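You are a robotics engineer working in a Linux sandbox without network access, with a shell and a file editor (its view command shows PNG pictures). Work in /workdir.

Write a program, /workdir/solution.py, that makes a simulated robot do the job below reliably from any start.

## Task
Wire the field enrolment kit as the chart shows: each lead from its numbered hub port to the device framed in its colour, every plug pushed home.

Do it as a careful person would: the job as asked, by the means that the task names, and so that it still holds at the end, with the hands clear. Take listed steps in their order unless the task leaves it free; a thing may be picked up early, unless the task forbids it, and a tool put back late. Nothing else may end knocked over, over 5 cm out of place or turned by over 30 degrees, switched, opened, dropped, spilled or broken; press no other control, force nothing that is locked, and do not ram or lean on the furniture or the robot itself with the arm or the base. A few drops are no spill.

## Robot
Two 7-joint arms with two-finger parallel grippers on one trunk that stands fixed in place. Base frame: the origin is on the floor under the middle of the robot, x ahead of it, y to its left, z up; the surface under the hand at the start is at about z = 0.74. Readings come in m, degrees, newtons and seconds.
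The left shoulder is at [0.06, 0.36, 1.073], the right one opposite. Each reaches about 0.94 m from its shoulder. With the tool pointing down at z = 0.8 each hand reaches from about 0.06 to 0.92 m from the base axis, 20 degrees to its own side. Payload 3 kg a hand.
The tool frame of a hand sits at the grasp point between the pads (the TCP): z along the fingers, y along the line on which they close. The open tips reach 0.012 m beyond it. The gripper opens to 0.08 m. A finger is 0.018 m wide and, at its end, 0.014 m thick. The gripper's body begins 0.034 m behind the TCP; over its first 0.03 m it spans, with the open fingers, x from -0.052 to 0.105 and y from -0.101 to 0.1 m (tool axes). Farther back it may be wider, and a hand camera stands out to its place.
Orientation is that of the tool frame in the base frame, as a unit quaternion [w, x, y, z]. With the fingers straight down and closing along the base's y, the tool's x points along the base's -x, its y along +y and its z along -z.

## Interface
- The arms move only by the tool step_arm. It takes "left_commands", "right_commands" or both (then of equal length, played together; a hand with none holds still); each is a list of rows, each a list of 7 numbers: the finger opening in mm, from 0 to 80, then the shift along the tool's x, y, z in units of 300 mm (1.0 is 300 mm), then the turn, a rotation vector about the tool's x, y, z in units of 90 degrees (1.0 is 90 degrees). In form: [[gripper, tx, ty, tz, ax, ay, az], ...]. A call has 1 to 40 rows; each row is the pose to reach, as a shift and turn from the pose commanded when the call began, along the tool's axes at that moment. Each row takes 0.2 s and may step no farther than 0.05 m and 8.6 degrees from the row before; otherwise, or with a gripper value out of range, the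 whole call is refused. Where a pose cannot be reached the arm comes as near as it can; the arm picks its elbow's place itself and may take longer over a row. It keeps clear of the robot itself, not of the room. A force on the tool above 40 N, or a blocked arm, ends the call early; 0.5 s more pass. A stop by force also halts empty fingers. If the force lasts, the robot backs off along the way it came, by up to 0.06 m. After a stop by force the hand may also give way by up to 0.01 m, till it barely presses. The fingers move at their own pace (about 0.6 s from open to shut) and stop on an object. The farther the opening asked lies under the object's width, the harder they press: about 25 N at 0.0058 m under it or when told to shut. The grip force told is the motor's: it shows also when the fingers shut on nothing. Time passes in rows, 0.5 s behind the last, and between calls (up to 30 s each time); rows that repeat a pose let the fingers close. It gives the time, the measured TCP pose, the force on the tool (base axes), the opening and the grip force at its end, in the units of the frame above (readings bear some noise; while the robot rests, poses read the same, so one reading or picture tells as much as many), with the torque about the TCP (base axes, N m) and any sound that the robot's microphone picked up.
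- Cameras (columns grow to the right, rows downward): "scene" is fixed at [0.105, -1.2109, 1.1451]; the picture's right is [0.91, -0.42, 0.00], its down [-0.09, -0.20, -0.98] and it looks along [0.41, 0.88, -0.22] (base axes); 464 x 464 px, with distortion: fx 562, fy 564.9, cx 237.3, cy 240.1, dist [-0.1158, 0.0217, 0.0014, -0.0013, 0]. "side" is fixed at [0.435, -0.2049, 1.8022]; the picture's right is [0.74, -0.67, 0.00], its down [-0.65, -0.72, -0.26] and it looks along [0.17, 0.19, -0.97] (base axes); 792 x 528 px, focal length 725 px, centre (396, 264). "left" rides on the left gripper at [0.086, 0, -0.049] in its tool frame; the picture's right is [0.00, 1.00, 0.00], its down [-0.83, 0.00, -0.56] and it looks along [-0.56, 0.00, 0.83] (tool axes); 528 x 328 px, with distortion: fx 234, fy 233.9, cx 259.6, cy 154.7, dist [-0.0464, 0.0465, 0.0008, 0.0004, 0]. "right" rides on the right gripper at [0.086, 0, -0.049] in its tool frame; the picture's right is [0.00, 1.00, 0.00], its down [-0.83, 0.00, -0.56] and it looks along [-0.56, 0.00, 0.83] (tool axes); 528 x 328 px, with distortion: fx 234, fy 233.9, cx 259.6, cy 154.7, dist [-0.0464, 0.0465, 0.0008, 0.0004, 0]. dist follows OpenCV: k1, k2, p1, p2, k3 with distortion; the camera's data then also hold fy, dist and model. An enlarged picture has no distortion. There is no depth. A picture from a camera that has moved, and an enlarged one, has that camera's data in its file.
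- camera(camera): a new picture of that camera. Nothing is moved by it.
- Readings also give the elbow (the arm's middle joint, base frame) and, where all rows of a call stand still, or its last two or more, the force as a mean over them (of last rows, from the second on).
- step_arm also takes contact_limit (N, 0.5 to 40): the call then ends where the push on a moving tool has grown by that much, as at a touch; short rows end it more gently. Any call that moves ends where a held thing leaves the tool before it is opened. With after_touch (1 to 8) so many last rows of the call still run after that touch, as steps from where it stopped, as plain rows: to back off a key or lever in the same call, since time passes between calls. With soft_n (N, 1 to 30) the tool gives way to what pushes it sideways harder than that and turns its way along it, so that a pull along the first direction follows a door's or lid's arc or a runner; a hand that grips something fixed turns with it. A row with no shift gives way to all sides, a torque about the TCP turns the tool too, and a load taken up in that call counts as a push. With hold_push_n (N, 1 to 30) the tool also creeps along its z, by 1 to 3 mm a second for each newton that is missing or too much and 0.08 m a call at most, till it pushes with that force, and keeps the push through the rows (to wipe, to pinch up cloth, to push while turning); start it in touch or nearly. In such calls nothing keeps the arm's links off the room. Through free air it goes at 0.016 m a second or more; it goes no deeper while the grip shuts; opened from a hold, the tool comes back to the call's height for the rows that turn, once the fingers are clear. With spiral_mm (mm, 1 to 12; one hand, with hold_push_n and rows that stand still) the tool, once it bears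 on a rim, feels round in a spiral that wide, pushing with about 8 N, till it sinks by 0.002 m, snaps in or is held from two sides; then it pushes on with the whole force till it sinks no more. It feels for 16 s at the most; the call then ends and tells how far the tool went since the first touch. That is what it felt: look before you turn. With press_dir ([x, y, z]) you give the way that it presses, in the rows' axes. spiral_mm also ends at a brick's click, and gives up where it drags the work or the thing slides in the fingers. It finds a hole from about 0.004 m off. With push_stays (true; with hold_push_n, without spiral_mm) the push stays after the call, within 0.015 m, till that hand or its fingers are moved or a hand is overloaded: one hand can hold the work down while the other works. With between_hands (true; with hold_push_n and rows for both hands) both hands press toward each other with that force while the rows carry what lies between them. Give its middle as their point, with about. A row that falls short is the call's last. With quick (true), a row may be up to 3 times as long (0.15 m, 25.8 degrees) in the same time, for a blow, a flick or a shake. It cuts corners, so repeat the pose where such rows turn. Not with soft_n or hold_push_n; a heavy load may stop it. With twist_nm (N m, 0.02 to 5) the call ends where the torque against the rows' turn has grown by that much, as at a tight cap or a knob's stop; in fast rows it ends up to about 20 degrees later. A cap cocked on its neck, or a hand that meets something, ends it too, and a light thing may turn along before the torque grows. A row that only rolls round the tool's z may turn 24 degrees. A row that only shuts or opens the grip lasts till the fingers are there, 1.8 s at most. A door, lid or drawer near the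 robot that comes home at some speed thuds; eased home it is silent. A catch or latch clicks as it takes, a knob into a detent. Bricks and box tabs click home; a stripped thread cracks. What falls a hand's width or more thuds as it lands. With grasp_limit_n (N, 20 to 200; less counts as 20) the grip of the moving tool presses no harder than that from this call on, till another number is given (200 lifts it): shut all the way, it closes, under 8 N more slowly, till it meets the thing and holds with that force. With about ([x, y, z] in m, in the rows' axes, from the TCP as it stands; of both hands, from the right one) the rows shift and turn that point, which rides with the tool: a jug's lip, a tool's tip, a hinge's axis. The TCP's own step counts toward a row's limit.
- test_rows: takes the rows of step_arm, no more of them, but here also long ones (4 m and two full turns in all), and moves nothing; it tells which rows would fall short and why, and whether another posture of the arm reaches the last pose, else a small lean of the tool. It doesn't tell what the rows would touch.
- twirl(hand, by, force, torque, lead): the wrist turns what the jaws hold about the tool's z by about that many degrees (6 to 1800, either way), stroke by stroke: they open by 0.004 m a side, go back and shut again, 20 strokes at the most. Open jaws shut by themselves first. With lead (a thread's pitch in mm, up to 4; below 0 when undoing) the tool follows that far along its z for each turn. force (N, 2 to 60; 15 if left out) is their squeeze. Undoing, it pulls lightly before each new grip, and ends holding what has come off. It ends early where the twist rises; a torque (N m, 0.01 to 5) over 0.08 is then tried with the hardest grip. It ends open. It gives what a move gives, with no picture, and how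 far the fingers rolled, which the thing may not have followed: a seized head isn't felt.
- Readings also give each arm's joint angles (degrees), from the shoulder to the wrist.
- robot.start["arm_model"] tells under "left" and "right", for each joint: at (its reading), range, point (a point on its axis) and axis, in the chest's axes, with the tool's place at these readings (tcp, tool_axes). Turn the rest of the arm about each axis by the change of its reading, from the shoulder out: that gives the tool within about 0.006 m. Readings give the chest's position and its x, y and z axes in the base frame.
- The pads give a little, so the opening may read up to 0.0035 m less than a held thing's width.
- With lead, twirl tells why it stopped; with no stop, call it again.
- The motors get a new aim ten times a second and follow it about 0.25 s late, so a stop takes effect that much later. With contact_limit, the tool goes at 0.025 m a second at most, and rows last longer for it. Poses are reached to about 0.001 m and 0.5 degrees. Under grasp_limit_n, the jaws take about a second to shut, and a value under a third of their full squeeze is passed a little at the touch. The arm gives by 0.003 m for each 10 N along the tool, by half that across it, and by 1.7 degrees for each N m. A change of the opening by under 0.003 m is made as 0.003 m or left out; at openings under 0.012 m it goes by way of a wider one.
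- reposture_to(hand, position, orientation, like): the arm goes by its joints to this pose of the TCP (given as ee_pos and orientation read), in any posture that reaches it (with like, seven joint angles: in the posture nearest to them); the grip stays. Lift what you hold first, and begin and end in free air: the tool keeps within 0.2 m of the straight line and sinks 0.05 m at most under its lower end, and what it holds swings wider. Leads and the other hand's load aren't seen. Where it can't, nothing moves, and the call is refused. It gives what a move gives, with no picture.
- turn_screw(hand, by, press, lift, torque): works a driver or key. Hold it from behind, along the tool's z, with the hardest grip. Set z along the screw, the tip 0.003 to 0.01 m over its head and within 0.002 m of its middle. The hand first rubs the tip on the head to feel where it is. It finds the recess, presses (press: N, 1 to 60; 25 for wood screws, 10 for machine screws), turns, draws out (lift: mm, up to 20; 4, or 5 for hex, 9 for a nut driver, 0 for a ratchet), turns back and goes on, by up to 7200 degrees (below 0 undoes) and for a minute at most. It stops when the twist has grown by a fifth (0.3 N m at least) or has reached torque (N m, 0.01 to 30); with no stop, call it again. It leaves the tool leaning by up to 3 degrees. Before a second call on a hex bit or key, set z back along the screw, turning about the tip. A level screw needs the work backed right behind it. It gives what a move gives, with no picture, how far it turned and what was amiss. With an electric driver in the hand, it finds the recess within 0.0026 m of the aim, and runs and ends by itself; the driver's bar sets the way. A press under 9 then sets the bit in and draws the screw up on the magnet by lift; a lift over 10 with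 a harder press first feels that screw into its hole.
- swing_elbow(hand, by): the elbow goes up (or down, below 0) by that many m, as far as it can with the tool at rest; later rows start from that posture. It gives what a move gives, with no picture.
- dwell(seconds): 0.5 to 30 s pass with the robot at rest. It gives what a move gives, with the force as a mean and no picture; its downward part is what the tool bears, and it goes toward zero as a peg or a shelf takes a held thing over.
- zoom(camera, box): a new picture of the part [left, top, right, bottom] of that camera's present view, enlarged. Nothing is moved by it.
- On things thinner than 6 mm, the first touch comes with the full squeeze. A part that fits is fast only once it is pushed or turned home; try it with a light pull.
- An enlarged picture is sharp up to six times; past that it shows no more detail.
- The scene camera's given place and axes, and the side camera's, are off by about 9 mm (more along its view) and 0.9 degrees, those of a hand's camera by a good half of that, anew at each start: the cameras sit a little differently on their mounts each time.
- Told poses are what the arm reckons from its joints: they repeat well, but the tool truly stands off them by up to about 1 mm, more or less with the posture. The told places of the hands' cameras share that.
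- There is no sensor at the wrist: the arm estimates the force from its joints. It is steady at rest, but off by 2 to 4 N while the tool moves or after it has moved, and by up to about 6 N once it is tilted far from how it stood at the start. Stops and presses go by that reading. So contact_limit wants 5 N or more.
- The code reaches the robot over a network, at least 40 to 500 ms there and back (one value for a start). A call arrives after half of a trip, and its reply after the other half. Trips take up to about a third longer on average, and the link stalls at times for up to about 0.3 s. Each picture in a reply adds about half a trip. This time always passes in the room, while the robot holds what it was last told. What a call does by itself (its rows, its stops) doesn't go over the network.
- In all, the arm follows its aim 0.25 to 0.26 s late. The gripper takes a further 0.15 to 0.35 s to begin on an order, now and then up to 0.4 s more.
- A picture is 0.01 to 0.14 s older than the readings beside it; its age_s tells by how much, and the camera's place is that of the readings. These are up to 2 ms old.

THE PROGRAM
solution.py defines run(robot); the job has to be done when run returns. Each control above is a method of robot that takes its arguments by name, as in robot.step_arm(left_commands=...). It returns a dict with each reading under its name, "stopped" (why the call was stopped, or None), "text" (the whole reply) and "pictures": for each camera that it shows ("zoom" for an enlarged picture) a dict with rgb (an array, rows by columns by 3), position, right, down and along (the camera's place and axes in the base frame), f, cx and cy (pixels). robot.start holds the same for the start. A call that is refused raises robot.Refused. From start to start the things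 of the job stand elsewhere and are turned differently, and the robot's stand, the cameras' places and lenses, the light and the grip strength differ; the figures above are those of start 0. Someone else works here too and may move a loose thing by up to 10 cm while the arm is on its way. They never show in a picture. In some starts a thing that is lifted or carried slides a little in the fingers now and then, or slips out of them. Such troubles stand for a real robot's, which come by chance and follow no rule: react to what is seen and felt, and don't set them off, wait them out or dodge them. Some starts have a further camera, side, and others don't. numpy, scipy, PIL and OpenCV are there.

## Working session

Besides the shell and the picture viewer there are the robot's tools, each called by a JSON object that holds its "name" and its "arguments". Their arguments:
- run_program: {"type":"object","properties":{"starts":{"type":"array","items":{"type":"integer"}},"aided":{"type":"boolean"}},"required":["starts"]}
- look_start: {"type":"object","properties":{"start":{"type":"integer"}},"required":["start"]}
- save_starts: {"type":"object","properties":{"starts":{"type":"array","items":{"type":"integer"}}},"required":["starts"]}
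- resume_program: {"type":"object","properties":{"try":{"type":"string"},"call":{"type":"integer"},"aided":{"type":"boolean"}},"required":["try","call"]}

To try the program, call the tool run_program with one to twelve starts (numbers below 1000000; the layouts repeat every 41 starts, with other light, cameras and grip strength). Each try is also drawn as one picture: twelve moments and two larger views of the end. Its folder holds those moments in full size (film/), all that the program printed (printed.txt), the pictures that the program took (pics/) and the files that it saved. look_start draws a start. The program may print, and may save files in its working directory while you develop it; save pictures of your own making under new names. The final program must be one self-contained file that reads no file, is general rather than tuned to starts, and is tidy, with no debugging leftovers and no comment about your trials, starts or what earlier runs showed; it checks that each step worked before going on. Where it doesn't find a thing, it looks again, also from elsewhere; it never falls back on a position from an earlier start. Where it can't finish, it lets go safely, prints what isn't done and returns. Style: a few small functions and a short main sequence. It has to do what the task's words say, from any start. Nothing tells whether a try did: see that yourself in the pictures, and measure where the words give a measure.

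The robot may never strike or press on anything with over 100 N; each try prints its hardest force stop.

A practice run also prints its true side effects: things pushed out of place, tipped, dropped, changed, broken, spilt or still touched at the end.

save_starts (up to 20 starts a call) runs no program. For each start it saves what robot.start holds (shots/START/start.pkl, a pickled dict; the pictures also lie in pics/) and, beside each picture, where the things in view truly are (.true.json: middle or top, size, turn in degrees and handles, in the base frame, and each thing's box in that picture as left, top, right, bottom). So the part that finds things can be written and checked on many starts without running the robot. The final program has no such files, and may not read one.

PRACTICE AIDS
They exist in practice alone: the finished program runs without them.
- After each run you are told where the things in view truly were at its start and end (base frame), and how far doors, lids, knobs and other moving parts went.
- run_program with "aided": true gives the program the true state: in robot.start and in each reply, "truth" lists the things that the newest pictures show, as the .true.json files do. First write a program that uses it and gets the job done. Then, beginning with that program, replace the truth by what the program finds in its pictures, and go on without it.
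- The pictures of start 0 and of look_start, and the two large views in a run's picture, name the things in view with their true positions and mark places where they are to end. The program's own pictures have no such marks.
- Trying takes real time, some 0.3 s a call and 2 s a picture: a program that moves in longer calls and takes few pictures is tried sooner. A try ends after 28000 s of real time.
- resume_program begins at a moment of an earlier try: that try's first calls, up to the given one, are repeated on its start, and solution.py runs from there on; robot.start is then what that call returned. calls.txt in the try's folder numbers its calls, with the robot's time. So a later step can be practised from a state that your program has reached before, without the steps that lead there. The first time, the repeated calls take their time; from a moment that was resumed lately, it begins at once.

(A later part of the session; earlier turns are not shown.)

```bash
cd /workdir && ls && wc -l src/*.py && cat src/a_base.py src/b_kit.py
```

```text
b.sh
base0.py
base1.py
cal0.pkl
cal0.py
col0.py
dv.py
kit0.pkl
kit0.py
lib0.py
mont.py
pics
pk.py
runs
shots
solution.py
src
start0
sv.py
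t_hub.py
tab.py
v
  180 src/a_base.py
  186 src/b_kit.py
  106 src/c_scene.py
  292 src/d_act.py
   91 src/e_plan.py
   25 src/exp1.py
   72 src/xdev.py
  952 total
"""Wire the enrolment kit: each lead from its numbered hub port to the device framed in its colour.

Places are given in the kit's frame (m): x = 0 on the kit's face and negative in front of it,
y = 0 at the hub's middle port, z = 0 on the table. A hand's pose is (x, y, z, yaw, pitch, roll):
yaw 0 looks at the kit, and a positive pitch leans the hand back over the cord of a held plug.
"""
import itertools
from collections import namedtuple

import cv2
import numpy as np
from scipy import ndimage, optimize
from scipy.spatial.transform import Rotation

TABLE_Z = 0.74
PORT_Z = 0.04
PORT_Y = 0.038 * np.arange(3, -4, -1)
CAMERA_AT = np.array([0.086, 0.0, -0.049])
CAMERA_ALONG = np.array([-0.56, 0.0, 0.83])

# A lead's colour against the table's (hue, strength), its plugs' size and the height of its device.
Kind = namedtuple("Kind", "hue strength width height tip device")
KINDS = {
    "red": Kind(-29, 0.65, 0.012, 0.012, 0.010, 0.063),
    "orange": Kind(-5, 0.62, 0.017, 0.011, 0.009, 0.101),
    "yellow": Kind(30, 0.60, 0.017, 0.011, 0.009, 0.068),
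    "green": Kind(120, 0.52, 0.017, 0.011, 0.009, 0.086),
    "white": Kind(180, 0.25, 0.017, 0.011, 0.009, 0.066),
    "blue": Kind(-167, 0.85, 0.015, 0.013, 0.013, 0.071),
    "purple": Kind(-144, 0.62, 0.021, 0.011, 0.009, 0.111),
}
HUB_HEIGHT = 0.076
HALF_BODY = 0.015
Plug = namedtuple("Plug", "colour x y heading score")


# ---------------------------------------------------------------- geometry

def turn(axis, degrees):
    cos, sin = direction(degrees)
    return np.roll([[1.0, 0.0, 0.0], [0.0, cos, -sin], [0.0, sin, cos]], "xyz".index(axis), (0, 1))


def tool_axes(yaw, pitch, roll=0.0):
    return turn("z", yaw) @ turn("x", roll) @ turn("y", -pitch) @ np.diag([-1.0, 1.0, -1.0])


def wrap(degrees):
    return (degrees + 180.0) % 360.0 - 180.0


def direction(degrees):
    return np.array([np.cos(np.radians(degrees)), np.sin(np.radians(degrees))])


def aim(target, yaw, pitch, distance):
    """The pose in which the hand's camera looks at a point from this distance."""
    return [*(target - tool_axes(yaw, pitch) @ (CAMERA_AT + distance * CAMERA_ALONG)), yaw, pitch, 0.0]


def mesh(xs, ys, zs):
    """The points of a plane or box, as an array that is indexed by those axes that have a length."""
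    return np.stack(np.meshgrid(xs, ys, zs, indexing="ij"), -1).squeeze()


class View:
    """A picture and its camera, in the kit's frame."""

    def __init__(self, picture, frame, mount):
        self.picture = picture
        self.rgb = np.asarray(picture["rgb"], np.float32)
        axes = np.stack([picture[key] for key in ("right", "down", "along")], 1)
        to_kit = turn("z", -frame[3])
        self.origin = to_kit @ (picture["position"] + axes @ mount[:3] - frame[:3])
        self.axes = to_kit @ axes @ Rotation.from_rotvec(mount[3:], degrees=True).as_matrix()

    def project(self, points):
        picture, local = self.picture, (np.asarray(points) - self.origin) @ self.axes
        depth = np.maximum(local[..., 2], 1e-3)
        x, y = np.clip(local[..., 0] / depth, -1.6, 1.6), np.clip(local[..., 1] / depth, -1.6, 1.6)
        if "dist" in picture:
            k1, k2, p1, p2, k3 = picture["dist"]
            r2 = x * x + y * y
            gain = 1 + r2 * (k1 + r2 * (k2 + r2 * k3))
            x, y = (x * gain + 2 * p1 * x * y + p2 * (r2 + 2 * x * x),
                    y * gain + 2 * p2 * x * y + p1 * (r2 + 2 * y * y))
        return np.stack([picture["cx"] + picture["f"] * x,
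                         picture["cy"] + picture.get("fy", picture["f"]) * y], -1)

    def sample(self, points):
        """The colours seen at a grid of points; black outside the picture."""
        pixels = self.project(points).astype(np.float32)
        return cv2.remap(self.rgb, pixels[..., 0], pixels[..., 1], cv2.INTER_LINEAR)


# ---------------------------------------------------------------- the hands

class Hand:
    """One arm, with its own estimate of the kit's frame and of its camera's mounting error."""

    def __init__(self, robot, name):
        self.robot, self.name, self.reply = robot, name, robot.start
        self.side = 1 if name == "left" else -1
        self.shoulder = np.add(robot.start["chest position"], robot.start["arm_model"][name]["point"][0])
        self.frame = np.array([0.0, 0.0, TABLE_Z, 0.0])
        self.mount = np.zeros(6)
        self.grip = 80
        self.pose = np.zeros(6)
        self.pose = self.measured()
        self.sounds = []

    def reading(self, key):
        return np.array(self.reply[f"{self.name}_{key}"])

    def measured(self):
        to_kit = turn("z", -self.frame[3])
        axes = to_kit @ Rotation.from_quat(np.roll(self.reading("orientation"), -1)).as_matrix()
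        yaw, roll, pitch = Rotation.from_matrix(axes @ tool_axes(0, 0)).as_euler("ZXY", degrees=True)
        place = to_kit @ (self.reading("ee_pos") - self.frame[:3])
        return np.array([*place, self.pose[3] + wrap(yaw - self.pose[3]), -pitch, roll])

    def force(self):
        return turn("z", -self.frame[3]) @ self.reading("ft_force")

    def set_frame(self, frame):
        self.frame = np.array(frame)
        self.pose = self.measured()

    def spare_reach(self, pose):
        """How much farther (m) the arm could stretch in this pose; negative if it is out of reach."""
        to_base = turn("z", self.frame[3])
        along = to_base @ tool_axes(*pose[3:])[:, 2]
        span = self.frame[:3] + to_base @ pose[:3] - 0.207 * along - self.shoulder
        rise = span @ along
        yaw = self.side * (pose[3] + self.frame[3] - np.degrees(np.arctan2(span[1], span[0])))
        stretch = 0.712 - np.hypot(rise, np.linalg.norm(span - rise * along) - 0.088)
        return min(stretch, 0.002 * (116 - yaw), 0.002 * (200 + yaw))

    def rows(self, path):
        axes = tool_axes(*self.pose[3:])
        return [[float(self.grip), *((pose[:3] - self.pose[:3]) @ axes / 0.3).tolist(),
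                 *(Rotation.from_matrix(axes.T @ tool_axes(*pose[3:])).as_rotvec(degrees=True) / 90).tolist()]
                for pose in path]

    def move(self, *waypoints, grip=None, step=0.045, hold=0, touching=False, **options):
        """Go through the waypoints (poses, or their first numbers). Returns False if the arm was stopped."""
        self.grip = self.grip if grip is None else grip
        path = [self.pose]
        for waypoint in waypoints:
            change = np.concatenate([waypoint, path[-1][len(waypoint):]]) - path[-1]
            count = int(max(np.linalg.norm(change[:3]) / step, np.linalg.norm(change[3:]) / 8) + 1)
            path += [path[-1] + change * (k + 1) / count for k in range(count)]
        path = path[1:] + [path[-1]] * hold
        for first in range(0, len(path), 40):
            part = path[first:first + 40]
            self.reply = self.robot.step_arm(**{f"{self.name}_commands": self.rows(part)}, **options)
            self.sounds += [sound for sound in ("snap", "pop") if sound in self.reply["text"].partition("heard")[2]]
            error = self.measured() - part[-1]
            lost = self.reply["stopped"] or (not touching and np.linalg.norm(error[:3]) > 0.004)
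            self.pose = part[-1] + error * (1.0 if lost else 0.0 if touching else 0.4)
            if self.reply["stopped"]:
                return False
        return True

    def shift(self, dx=0.0, dy=0.0, dz=0.0, **options):
        return self.move(self.pose[:3] + [dx, dy, dz], **options)

    def look(self, box=None):
        """A picture from the hand's camera, enlarged if a box is given."""
        if box is None:
            picture = self.robot.camera(camera=self.name)["pictures"][self.name]
        else:
            picture = self.robot.zoom(camera=self.name, box=[int(edge) for edge in box])["pictures"]["zoom"]
        return View(picture, self.frame, self.mount)

    def park(self):
        place = turn("z", -self.frame[3]) @ (self.shoulder + [0.30, 0.33 * self.side, 0.0] - self.frame[:3])
        if np.linalg.norm(place - self.pose[:3]) > 0.02:
            self.move([*self.pose[:2], max(self.pose[2], 0.15)], [*place, 0, 0, 0])


# ---------------------------------------------------------------- finding the kit

def match_hub(view):
    """The best match (score, x, y) of the hub's white strip with its seven ports."""
    strip = np.zeros((21, 150), np.float32)
    strip[4:17, 7:143] = 1
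    for port in range(7):
        strip[9:12, 15 + 19 * port:21 + 19 * port] = 0
    ys, zs = np.arange(-0.9, 0.9, 0.002), PORT_Z + 0.002 * np.arange(-10, 11)
    matches = []
    for x in np.arange(0.35, 1.0, 0.003):
        face = np.ascontiguousarray(view.sample(mesh(x, ys, zs)).mean(2).T)
        whole = cv2.matchTemplate(face, strip, cv2.TM_CCOEFF_NORMED)[0]
        ports = cv2.matchTemplate(face[9:12, 9:-9], strip[9:12, 9:-9], cv2.TM_CCOEFF_NORMED)[0]
        scores = np.minimum(whole, ports)
        matches.append((scores.max(), x, ys[scores.argmax() + 75]))
    return max(matches)


def find_hub(robot, hands):
    """Set both hands' frames roughly on the hub, looking from other places if the first pictures miss it."""
    best = max(match_hub(View(robot.start["pictures"][hand.name], hand.frame, hand.mount)) for hand in hands)
    for x, y in ((0.35, 0.1), (0.5, 0.1), (0.35, 0.45), (0.5, 0.45)):
        for hand, other in (hands, hands[::-1]):
            if best[0] < 0.6:
                other.park()
                hand.move([x, y * hand.side, 0.3, 0, 5, 0], hold=1)
                best = max(best, match_hub(hand.look()))
    for hand in hands:
        hand.set_frame([best[1], best[2], TABLE_Z, 0.0])
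    return best[0] > 0.5


def see_ports(view):
    """The pixels of the hub's ports, as (port index, pixel) pairs: dark spots on the white strip."""
    pitch = 0.0004
    ys, zs = np.arange(-0.16, 0.16, pitch), PORT_Z + np.arange(-0.032, 0.032, pitch)
    face = cv2.GaussianBlur(view.sample(mesh(0.0, ys, zs)).mean(2), (0, 0), 0.8)
    strip = np.minimum(ndimage.grey_closing(face, (61, 1)), ndimage.grey_closing(face, (1, 33)))
    dark = (strip - face) / (strip + 5)
    labels, _ = ndimage.label(dark > 0.3)
    found = []
    for index, box in enumerate(ndimage.find_objects(labels), 1):
        spot = labels == index
        width, height = (pitch * (side.stop - side.start) for side in box)
        if (0.005 < width < 0.019 and 0.004 < height < 0.013 and spot[box].mean() > 0.68
                and strip[spot].mean() > 0.5 * np.percentile(face, 90)):
            weight = np.clip((dark - 0.15) / 0.25, 0, 1) * ndimage.binary_dilation(spot, iterations=3)
            y, z = np.array([ys[0], zs[0]]) + pitch * np.array(ndimage.center_of_mass(weight))
            port = np.abs(PORT_Y - y).argmin()
            if abs(PORT_Y[port] - y) < 0.016 and abs(z - PORT_Z) < 0.02:
                found.append((port, view.project([0.0, y, z])))
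    return found


def calibrate(hand):
    """Look at the hub from several sides and fit the kit's frame and the camera's mounting to its ports."""
    pictures, start = [], np.concatenate([hand.frame, hand.mount])
    spread = np.array([0.03, 0.03, 0.0005, 0.03, 0.006, 0.006, 0.006, 0.6, 0.6, 0.6])

    def misfit(state):
        errors = [View(picture, state[:4], state[4:]).project(mesh(0.0, PORT_Y, PORT_Z))[list(ports)] - pixels
                  for picture, ports, pixels in pictures]
        return np.concatenate([error.ravel() / 0.4 for error in errors] + [(state - start) / spread])

    for yaw, pitch, distance in ((0, 15, 0.31), (-35, 15, 0.22), (0, 3, 0.22), (0, 27, 0.21), (35, 15, 0.22),
                                 (20, 27, 0.28), (-20, 27, 0.28)):
        pose = aim([0.0, 0.0, PORT_Z + 0.01], yaw * hand.side, pitch, distance)
        if len(pictures) < 5 and hand.spare_reach(pose) > 0 and hand.move(pose, grip=80, hold=2):
            view = hand.look([100, 30, 420, 229])
            found = see_ports(view)
            if len(found) >= 4:
                pictures.append((view.picture, *zip(*found)))
                state = optimize.least_squares(misfit, start, loss="soft_l1", x_scale=spread).x
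                hand.mount = state[4:]
                hand.set_frame(state[:4])
    return len(pictures) >= 3


def chroma(rgb, table):
    """Colours against the table's: hue and strength as a complex number, and the brightness."""
    ratio = (rgb + 4) / (table + 4)
    light = ratio.mean(-1)
    red, green, blue = np.moveaxis(ratio, -1, 0)
    return ((red - blue) / 2 ** 0.5 + 1j * (2 * green - red - blue) / 6 ** 0.5) / light, light


def table_colour(view):
    colours = view.sample(mesh(np.arange(-0.3, -0.02, 0.005), np.arange(-0.5, 0.5, 0.005), 0.0)).reshape(-1, 3)
    return np.median(colours[colours[:, 0] > 1.25 * colours[:, 2]], 0)


def name_colours(tints):
    """Give each of these tints the name of a different lead; also returns the worst mismatch."""
    known = np.array([kind.strength * np.exp(1j * np.radians(kind.hue)) for kind in KINDS.values()])
    mismatch = np.abs(np.asarray(tints)[:, None] - known)
    rows, columns = optimize.linear_sum_assignment(mismatch ** 2)
    return [list(KINDS)[column] for column in columns], mismatch[rows, columns].max()


def see_chart(view):
    """The colours of the chart's bars from the first line down, or None."""
    ys, zs = np.arange(-0.17, 0.17, 0.001), np.arange(0.30, 0.06, -0.001)
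    sheet = view.sample(mesh(0.075, ys, zs) + np.outer(zs, [0.45, 0, 0]))
    paper = np.median(sheet.reshape(-1, 3), 0)
    bars = ndimage.binary_opening(np.abs(chroma(sheet, paper)[0]) > 0.25, np.ones((80, 4)))
    labels, count = ndimage.label(bars.sum(0) > 80)
    if count != len(KINDS) - 1:
        return None
    lines = np.array(ndimage.center_of_mass(bars.sum(0), labels, range(1, count + 1)))[:, 0]
    across = np.flatnonzero(bars.sum(1) > 0.5 * bars.sum(1).max())
    spacing = np.median(np.diff(lines))
    if np.diff(lines).max() > 1.5 * spacing:
        white = lines[np.diff(lines).argmax()] + spacing
    else:
        numbers = sheet[across[-1] + 3:across[-1] + 25].mean((0, 2))
        white = min(lines[0] - spacing, lines[-1] + spacing, key=lambda line: np.interp(line, range(len(zs)), numbers))
    lines = np.clip(np.sort([*lines, white]), 0, len(zs) - 1).astype(int)
    colours = np.median(sheet[across[10:-10]][:, lines], 0)
    names, mismatch = name_colours(chroma(colours, paper * [1.2, 1.0, 0.82])[0])
    return names if mismatch < 0.45 else None


def read_chart(hand):
    for yaw, pitch, distance in ((0, 35, 0.36), (-15, 30, 0.40), (15, 40, 0.40)):
        hand.move(aim([0.13, 0.0, 0.17], yaw, pitch, distance), hold=1)
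        names = see_chart(hand.look())
        if names:
            return names
    return None


def see_frames(view, side):
    """The coloured frames on the devices at one side of the hub, as (y, z, tint)."""
    pitch = 0.0005
    ys, zs = side * np.arange(0.15, 0.50, pitch), PORT_Z + np.arange(-0.024, 0.024, pitch)
    face = cv2.GaussianBlur(view.sample(mesh(0.0, ys, zs)), (0, 0), 1.0)
    shade, contrasts, colours = np.log(face + 20), [], []
    for axis, offset, size in ((0, 35, (4, 44, 1)), (1, 25, (64, 4, 1))):
        line = ndimage.uniform_filter(shade, size)
        ridge = [line - np.roll(line, step, axis) for step in (-6, 6)]
        ridge = np.where(ridge[0] * ridge[1] > 0, (ridge[0] + ridge[1]) / 2, 0)
        contrasts += [np.roll(ridge, step, axis) for step in (-offset, offset)]
        colours += [np.roll(ndimage.uniform_filter(face, size), step, axis) for step in (-offset, offset)]
    mean = np.mean(contrasts, 0)
    strength = np.linalg.norm(mean, axis=-1)
    score = np.min(np.sum(contrasts * mean, -1), 0) / (strength + 1e-6)
    score[:, :28] = score[:, -28:] = 0
    frames = []
    for i, j in np.argwhere((score == ndimage.maximum_filter(score, (101, 101))) & (score > 0.09)):
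        weight = np.maximum(strength[i - 4:i + 5, j - 4:j + 5] - 0.7 * strength[i, j], 0)
        if weight.shape == (9, 9):
            di, dj = np.array(ndimage.center_of_mass(weight)) - 4
            tint = chroma(np.median([colour[i, j] for colour in colours], 0), table_colour(view))[0]
            frames.append((ys[i] + side * pitch * di, zs[j] + pitch * dj, tint))
    return frames


def nearest_hand(hands, pose):
    """The hand that reaches this pose best; the others make way."""
    hand = max(hands, key=lambda each: each.spare_reach(np.array(pose)))
    return take_turn(hands, hand)


def take_turn(hands, hand):
    for other in hands:
        if other is not hand:
            other.park()
    return hand


def find_devices(hands):
    """The y of each colour's device socket, or None."""
    frames = []
    for yaw, pitch, distance in ((0, 18, 0.23), (0, 28, 0.28), (15, 22, 0.26)):
        for side in (1, -1):
            pose = aim([0.0, 0.31 * side, 0.05], yaw * side, pitch, distance)
            hand = nearest_hand(hands, pose)
            hand.move(pose, hold=2)
            frames += [frame for frame in see_frames(hand.look([80, 5, 440, 229]), side)
                       if all(abs(frame[0] - known[0]) > 0.03 for known in frames)]
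        if len(frames) == len(KINDS):
            return dict(zip(name_colours([tint for _, _, tint in frames])[0], [y for y, _, _ in frames]))
    return None
```

```bash
cd /workdir && cat src/c_scene.py src/e_plan.py src/xdev.py b.sh
```

```text
# ---------------------------------------------------------------- seeing the leads

def lead_masks(top, table):
    """For each colour, how surely (0 to 1) each pixel of a top view shows that lead."""
    tint, light = chroma(top, table)
    bare = ((np.abs(tint) < 0.16) & (light > 0.3)).astype(np.float32)[..., None]
    nearby = cv2.blur(top * bare, (51, 51)) + 0.02 * table
    nearby /= cv2.blur(bare, (51, 51))[..., None] + 0.02
    hue, strength = np.degrees(np.angle(tint)), np.abs(tint)
    vivid = [name for name in KINDS if name != "white"]
    off_hue = np.stack([np.abs(wrap(hue - KINDS[name].hue)) for name in vivid])
    nearest = np.where((off_hue.min(0) < 35) & (light > 0.15), off_hue.argmin(0), -1)
    masks = {name: np.clip((strength / KINDS[name].strength - 0.4) / 0.3, 0, 1) * (nearest == index)
             for index, name in enumerate(vivid)}
    pale, bright = chroma(top, nearby)
    masks["white"] = (np.clip((-pale.real - 0.06) / 0.07, 0, 1) * np.clip((bright - 0.85) / 0.25, 0, 1)
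                      * (strength < 0.48) * (np.abs(tint.imag) < 0.11))
    return masks


def along(plug, forward, sideways):
    """Points (x, y) given ahead of and to the left of a plug's middle."""
    cos, sin = direction(plug.heading)
    return np.stack([plug.x + forward * cos - sideways * sin, plug.y + forward * sin + sideways * cos], -1)


class Scene:
    """A map of the table in front of the kit, in millimetres: a mask for each lead, and the loose plugs."""

    def __init__(self, xs=(-0.37, -0.002), ys=(-0.66, 0.66)):
        self.points = mesh(np.arange(*xs, 0.001), np.arange(*ys, 0.001), 0.0055)
        self.masks = {name: np.zeros(self.points.shape[:2], np.float32) for name in KINDS}
        self.seen_from = np.full(self.points.shape[:2], np.inf)
        self.plugs = []

    def read(self, mask, points):
        index = np.moveaxis((points - self.points[0, 0, :2]) / 0.001, -1, 0)
        return ndimage.map_coordinates(mask, index, order=1)

    def others(self, colour):
        return np.max([mask for name, mask in self.masks.items() if name != colour], 0)

    def add(self, view, colours=KINDS):
        top = view.sample(self.points)
        visible = ndimage.minimum_filter(top.sum(2), 5) > 0
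        distance = np.where(visible, np.linalg.norm(self.points - view.origin, axis=-1), np.inf)
        closer, self.seen_from = distance < self.seen_from, np.minimum(distance, self.seen_from)
        for name, mask in lead_masks(top, table_colour(view)).items():
            mask = (mask * visible).astype(np.float32)
            self.masks[name][closer] = mask[closer]
            if name in colours:
                self.plugs += self.find_plugs(name, mask, view)
        kept = []
        for plug in sorted(self.plugs, key=lambda each: -each.score):
            if all(np.hypot(plug.x - other.x, plug.y - other.y) > (0.024 if plug.colour == other.colour else 0.008)
                   for other in kept):
                kept.append(plug)
        self.plugs = kept
        return self

    def find_plugs(self, colour, mask, view):
        bulk = cv2.GaussianBlur(mask, (0, 0), 4.0)
        peaks = np.argwhere((bulk == cv2.dilate(bulk, np.ones((21, 21)))) & (bulk > 0.55))
        peaks = sorted(peaks, key=lambda peak: -bulk[tuple(peak)])[:8]
        plugs = [self.fit_plug(colour, mask, view, *self.points[tuple(peak)][:2]) for peak in peaks]
        return [plug for plug in plugs if plug.score > 0.6]

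    def fit_plug(self, colour, mask, view, x, y):
        """Fit the outline of a plug's body, with the cord leaving it at the back, to a lead's mask."""
        kind, heading = KINDS[colour], 0.0
        smear = (np.array([x, y]) - view.origin[:2]) / view.origin[2] * (kind.height / 2 - 0.001)
        unit = np.linspace(-1, 1, 5)
        for reach, swing, count in ((0.009, 180, 37), (0.003, 12, 9), (0.001, 3, 7)):
            shifts = np.linspace(-reach, reach, 7)
            trials = mesh(x + shifts, y + shifts, heading + np.linspace(-swing, swing, count)).reshape(-1, 3)
            plugs = Plug(colour, *trials.T[..., None], 0)
            cos, sin = direction(plugs.heading)
            long = HALF_BODY + np.abs(smear[0] * cos + smear[1] * sin)
            wide = kind.width / 2 + np.abs(smear[1] * cos - smear[0] * sin)

            def mean(forward, sideways):
                return self.read(mask, along(plugs, forward, sideways)).mean(1)

            def edges(gap):
                ends = np.array([-0.36, 0.36]) * kind.width
                return (mean(0.011 * unit, wide + gap) + mean(0.011 * unit, -wide - gap)
                        + 0.7 * mean(long + gap, ends * 0.8) + 0.7 * mean(-long - gap, ends)) / 3.4

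            cord = mean(-0.030 + 0.008 * unit, 0.0) - mean(0.034 + 0.006 * unit, 0.0)
            scores = 0.55 * edges(-0.0015) + 0.25 * mean(0.012 * unit, 0.0) - 0.6 * edges(0.002) + 0.2 * cord
            x, y, heading = trials[scores.argmax()]
        return Plug(colour, x, y, wrap(heading), scores.max())

    def trace(self, plug, length=0.16):
        """Points every 4 mm along the cord behind a plug."""
        points, heading = [along(plug, -0.024, 0.0)], plug.heading + 180
        across = np.linspace(-0.006, 0.006, 13)
        while len(points) * 0.004 < length:
            ahead = Plug(plug.colour, *points[-1], heading, 0)
            weight = self.read(self.masks[plug.colour], along(ahead, 0.004, across))
            offset = weight @ across / (weight.sum() + 0.5)
            points.append(along(ahead, 0.004, offset))
            heading += 0.3 * np.degrees(offset / 0.004)
        return np.array(points)


# ---------------------------------------------------------------- the order of work

def lies_over(scene, upper, lower):
    """How much more of the second cord than of the first is hidden where the two meet."""
    widths = [scene.masks[colour].sum(0) for colour in (upper, lower)]
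    lines = []
    for colour, width in zip((upper, lower), widths):
        seen = np.flatnonzero(width > 2)
        middle = np.arange(len(scene.points)) @ scene.masks[colour][:, seen] / width[seen]
        lines.append(np.interp(np.arange(len(width)), seen, middle, left=np.nan, right=np.nan))
    meeting = np.abs(lines[0] - lines[1]) < 2.5
    return np.minimum(widths[0], 4)[meeting].sum() - np.minimum(widths[1], 4)[meeting].sum()


def hub_order(job, scene):
    """The order for the hub ends that leaves no cord hooked round another."""
    ends = {}
    for colour in KINDS:
        plugs = sorted((plug for plug in scene.plugs if plug.colour == colour), key=lambda plug: -plug.y)
        ends[colour] = (plugs[0], plugs[-1]) if plugs else (Plug(colour, -0.2, 0, 0, 0),) * 2
    sides = {colour: np.sign(job.sockets[colour, "device"]) for colour in KINDS}
    wishes = []
    for one, other in itertools.combinations(KINDS, 2):
        (a, b), (c, d) = ends[one], ends[other]
        nearer = [np.interp(y, [b.y, a.y], [b.x, a.x]) > np.interp(y, [d.y, c.y], [d.x, c.x])
                  for y in (min(a.y, c.y), max(b.y, d.y))]
        if nearer[0] == nearer[1]:
            first = nearer[0]
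        else:
            first = lies_over(scene, one, other) > 0
            if sides[one] != sides[other] and nearer[0] == (sides[one] < 0):
                first = not first
        apart = abs(job.sockets[one, "hub"] - job.sockets[other, "hub"])
        weight = 0.3 if sides[one] == sides[other] else 1 + (apart / 0.1) ** 3
        wishes.append((one, other, weight) if first else (other, one, weight))
    return min(itertools.permutations(KINDS),
               key=lambda order: sum(weight for one, other, weight in wishes if order.index(one) > order.index(other)))


def plug_for(job, scene, socket):
    """The loose plug that belongs in this socket: of two, the one on the device's side goes to the device."""
    colour, end = socket
    plugs = sorted((plug for plug in scene.plugs if plug.colour == colour), key=lambda plug: -plug.score)
    plugs = sorted(plugs[:len(job.open_sockets(colour))], key=lambda plug: plug.y * job.sockets[colour, "device"])
    return plugs[0 if end == "hub" else -1] if plugs else None


def wire(job, scene, socket):
    """One attempt to bring a plug nearer to being in this socket. Returns whether anything was tried."""
    plug = plug_for(job, scene, socket)
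    grasps = plan_grasps(job, scene, plug, socket) if plug else []
    if not grasps:
        return False
    grasp = pick(job, plug, socket, grasps[0])
    if grasp and grasp.hand.spare_reach(socket_pose(job, socket, grasp)) > -0.003 and plug_in(job, socket, grasp):
        job.done.add(socket)
        return True
    if grasp and holding(grasp.hand, socket[0]):
        set_down(job, scene, plug, socket, grasp)
    job.failures[socket] += 1
    return True


def work(job, order=None):
    scene = survey(job)
    order = order or hub_order(job, scene)
    for _ in range(0 if job.done else 10):
        if not rake(job, scene):
            break
        scene = survey(job)
    sockets = [(colour, "hub") for colour in order]
    sockets += sorted(((colour, "device") for colour in KINDS), key=lambda socket: abs(job.sockets[socket]))
    for _ in range(40):
        todo = sorted((socket for socket in sockets if socket not in job.done and job.failures[socket] < 5),
                      key=lambda socket: job.failures[socket] // 3)
        if not todo or not (wire(job, scene, todo[0]) or rake(job, scene)
                            or any(wire(job, scene, socket) for socket in todo[1:])):
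            break
        scene = survey(job)


def prepare(robot):
    hands = [Hand(robot, "left"), Hand(robot, "right")]
    if not find_hub(robot, hands):
        return None
    hands = [hand for hand in hands if calibrate(take_turn(hands, hand))]
    chart = hands and read_chart(hands[-1])
    devices = chart and find_devices(hands)
    return Job(hands, chart, devices) if devices else None


# ================================================================ dev
import time, pickle, inspect, base64
np.set_printoptions(suppress=True, linewidth=200, precision=4)
N = [0]; T0 = time.time(); G = {'t': 0}
def log(*a): print('[%d t=%.0f r=%.0f]' % (N[0], G['t'], time.time() - T0), *a, flush=True)
def mm(p): return '(' + ' '.join('%.1f' % (v * (1000 if i < 3 else 1)) for i, v in enumerate(p)) + ')'
def ps(p): return '%s(%.0f %.0f %.0f %.2f)' % (p.colour[:3], p.x * 1e3, p.y * 1e3, p.heading, p.score)
class Spy:
    def __init__(s, r):
        s.r = r; s.start = r.start; s.Refused = r.Refused; s.truth = r.start.get('truth')
    def __getattr__(s, k):
        f = getattr(s.r, k)
        def g(**kw):
            L = f(**kw); N[0] += 1; G['t'] = L.get('t', G['t'])
            if 'truth' in L and L['truth']: s.truth = L['truth']
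            for l in L['text'].split('\n'):
                if not l.startswith(('t:', 'left_', 'right_', 'chest', 'left joints', 'right joints')) and l.strip() and k == 'step_arm' and 'as was asked' not in l and not l.startswith('done'):
                    log('      >', l[:150])
            return L
        return g
_look = Hand.look
def look(s, box=None):
    v = _look(s, box)
    pickle.dump((v.picture, s.frame, s.mount, s.name, s.measured(), s.robot.truth, G.get('ctx')), open('p%03d_%s.pkl' % (N[0], inspect.stack()[1].function), 'wb'))
    return v
Hand.look = look
_move = Hand.move
def move(s, *w, **k):
    r = _move(s, *w, **k)
    if 'contact_limit' in k or 'hold_push_n' in k or k.get('touching') or not r:
        log('    ', s.name[0], 'to', mm(w[-1]), 'at', mm(s.measured()), 'F', s.force().round(0), 'op %.1f' % (1e3 * s.reading('opening')), '' if r else 'STOP')
    return r
Hand.move = move
def spy(name, before=None, after=None):
    f = globals()[name]
    def g(*a, **k):
        if before: log(name, before(*a, **k))
        r = f(*a, **k)
        if after: log(name, '->', after(r, *a))
        return r
    globals()[name] = g
def gs(g): return g and '%s %s back %.0f cost %.2f' % (g.hand.name, mm(g.pose), g.back * 1e3, g.cost)
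def _sv(r, job):
    G['job'] = job
    pickle.dump(dict(hands=[(h.name, h.frame, h.mount) for h in job.hands], chart=job.chart, sockets=job.sockets, done=job.done, order=G.get('order'), plugs=[tuple(p) for p in r.plugs]), open('s%03d.pkl' % N[0], 'wb'))
    return ' '.join(ps(p) for p in sorted(r.plugs, key=lambda p: (p.y < 0, -p.x)))
spy('survey', None, _sv)
spy('calibrate', None, lambda r, h: (h.name, r, h.frame, h.mount))
spy('find_devices', None, lambda r, *a: r and {k: round(float(v) * 1e3, 1) for k, v in r.items()})
spy('read_chart', None, lambda r, *a: r)
spy('hub_order', None, lambda r, *a: G.update(order=r) or r)
spy('hook', lambda job, *a: mm(a[:3]))
spy('pick', lambda job, plug, socket, g: '%s %s %s' % (ps(plug), socket, gs(g)), lambda r, *a: gs(r))
spy('plug_in', lambda job, socket, g: G.update(ctx=(socket, g.pose, g.back, job.sockets[socket])) or socket, lambda r, *a: r)
spy('set_down', lambda job, scene, plug, *a: ps(plug))
STATE = None
def run(robot):
    robot = Spy(robot)
    if STATE:
        st = pickle.loads(base64.b64decode(STATE)); N[0] = st['n']
        hands = []
        for name, frame, mount in st['hands']:
            h = Hand(robot, name); h.mount = mount; h.set_frame(frame); hands.append(h)
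        job = Job(hands, st['chart'], {c: y for (c, e), y in st['sockets'].items() if e == 'device'}); job.done = st['done']
        G['order'] = st['order']
        work(job, st['order'])
    else:
        job = prepare(robot)
        work(job)
    for h in job.hands: h.park()
    log('DONE', len(job.done), [s for s in job.sockets if s not in job.done])
#!/bin/bash
cd /workdir; cat src/[a-f]_*.py "$@" > solution.py
```

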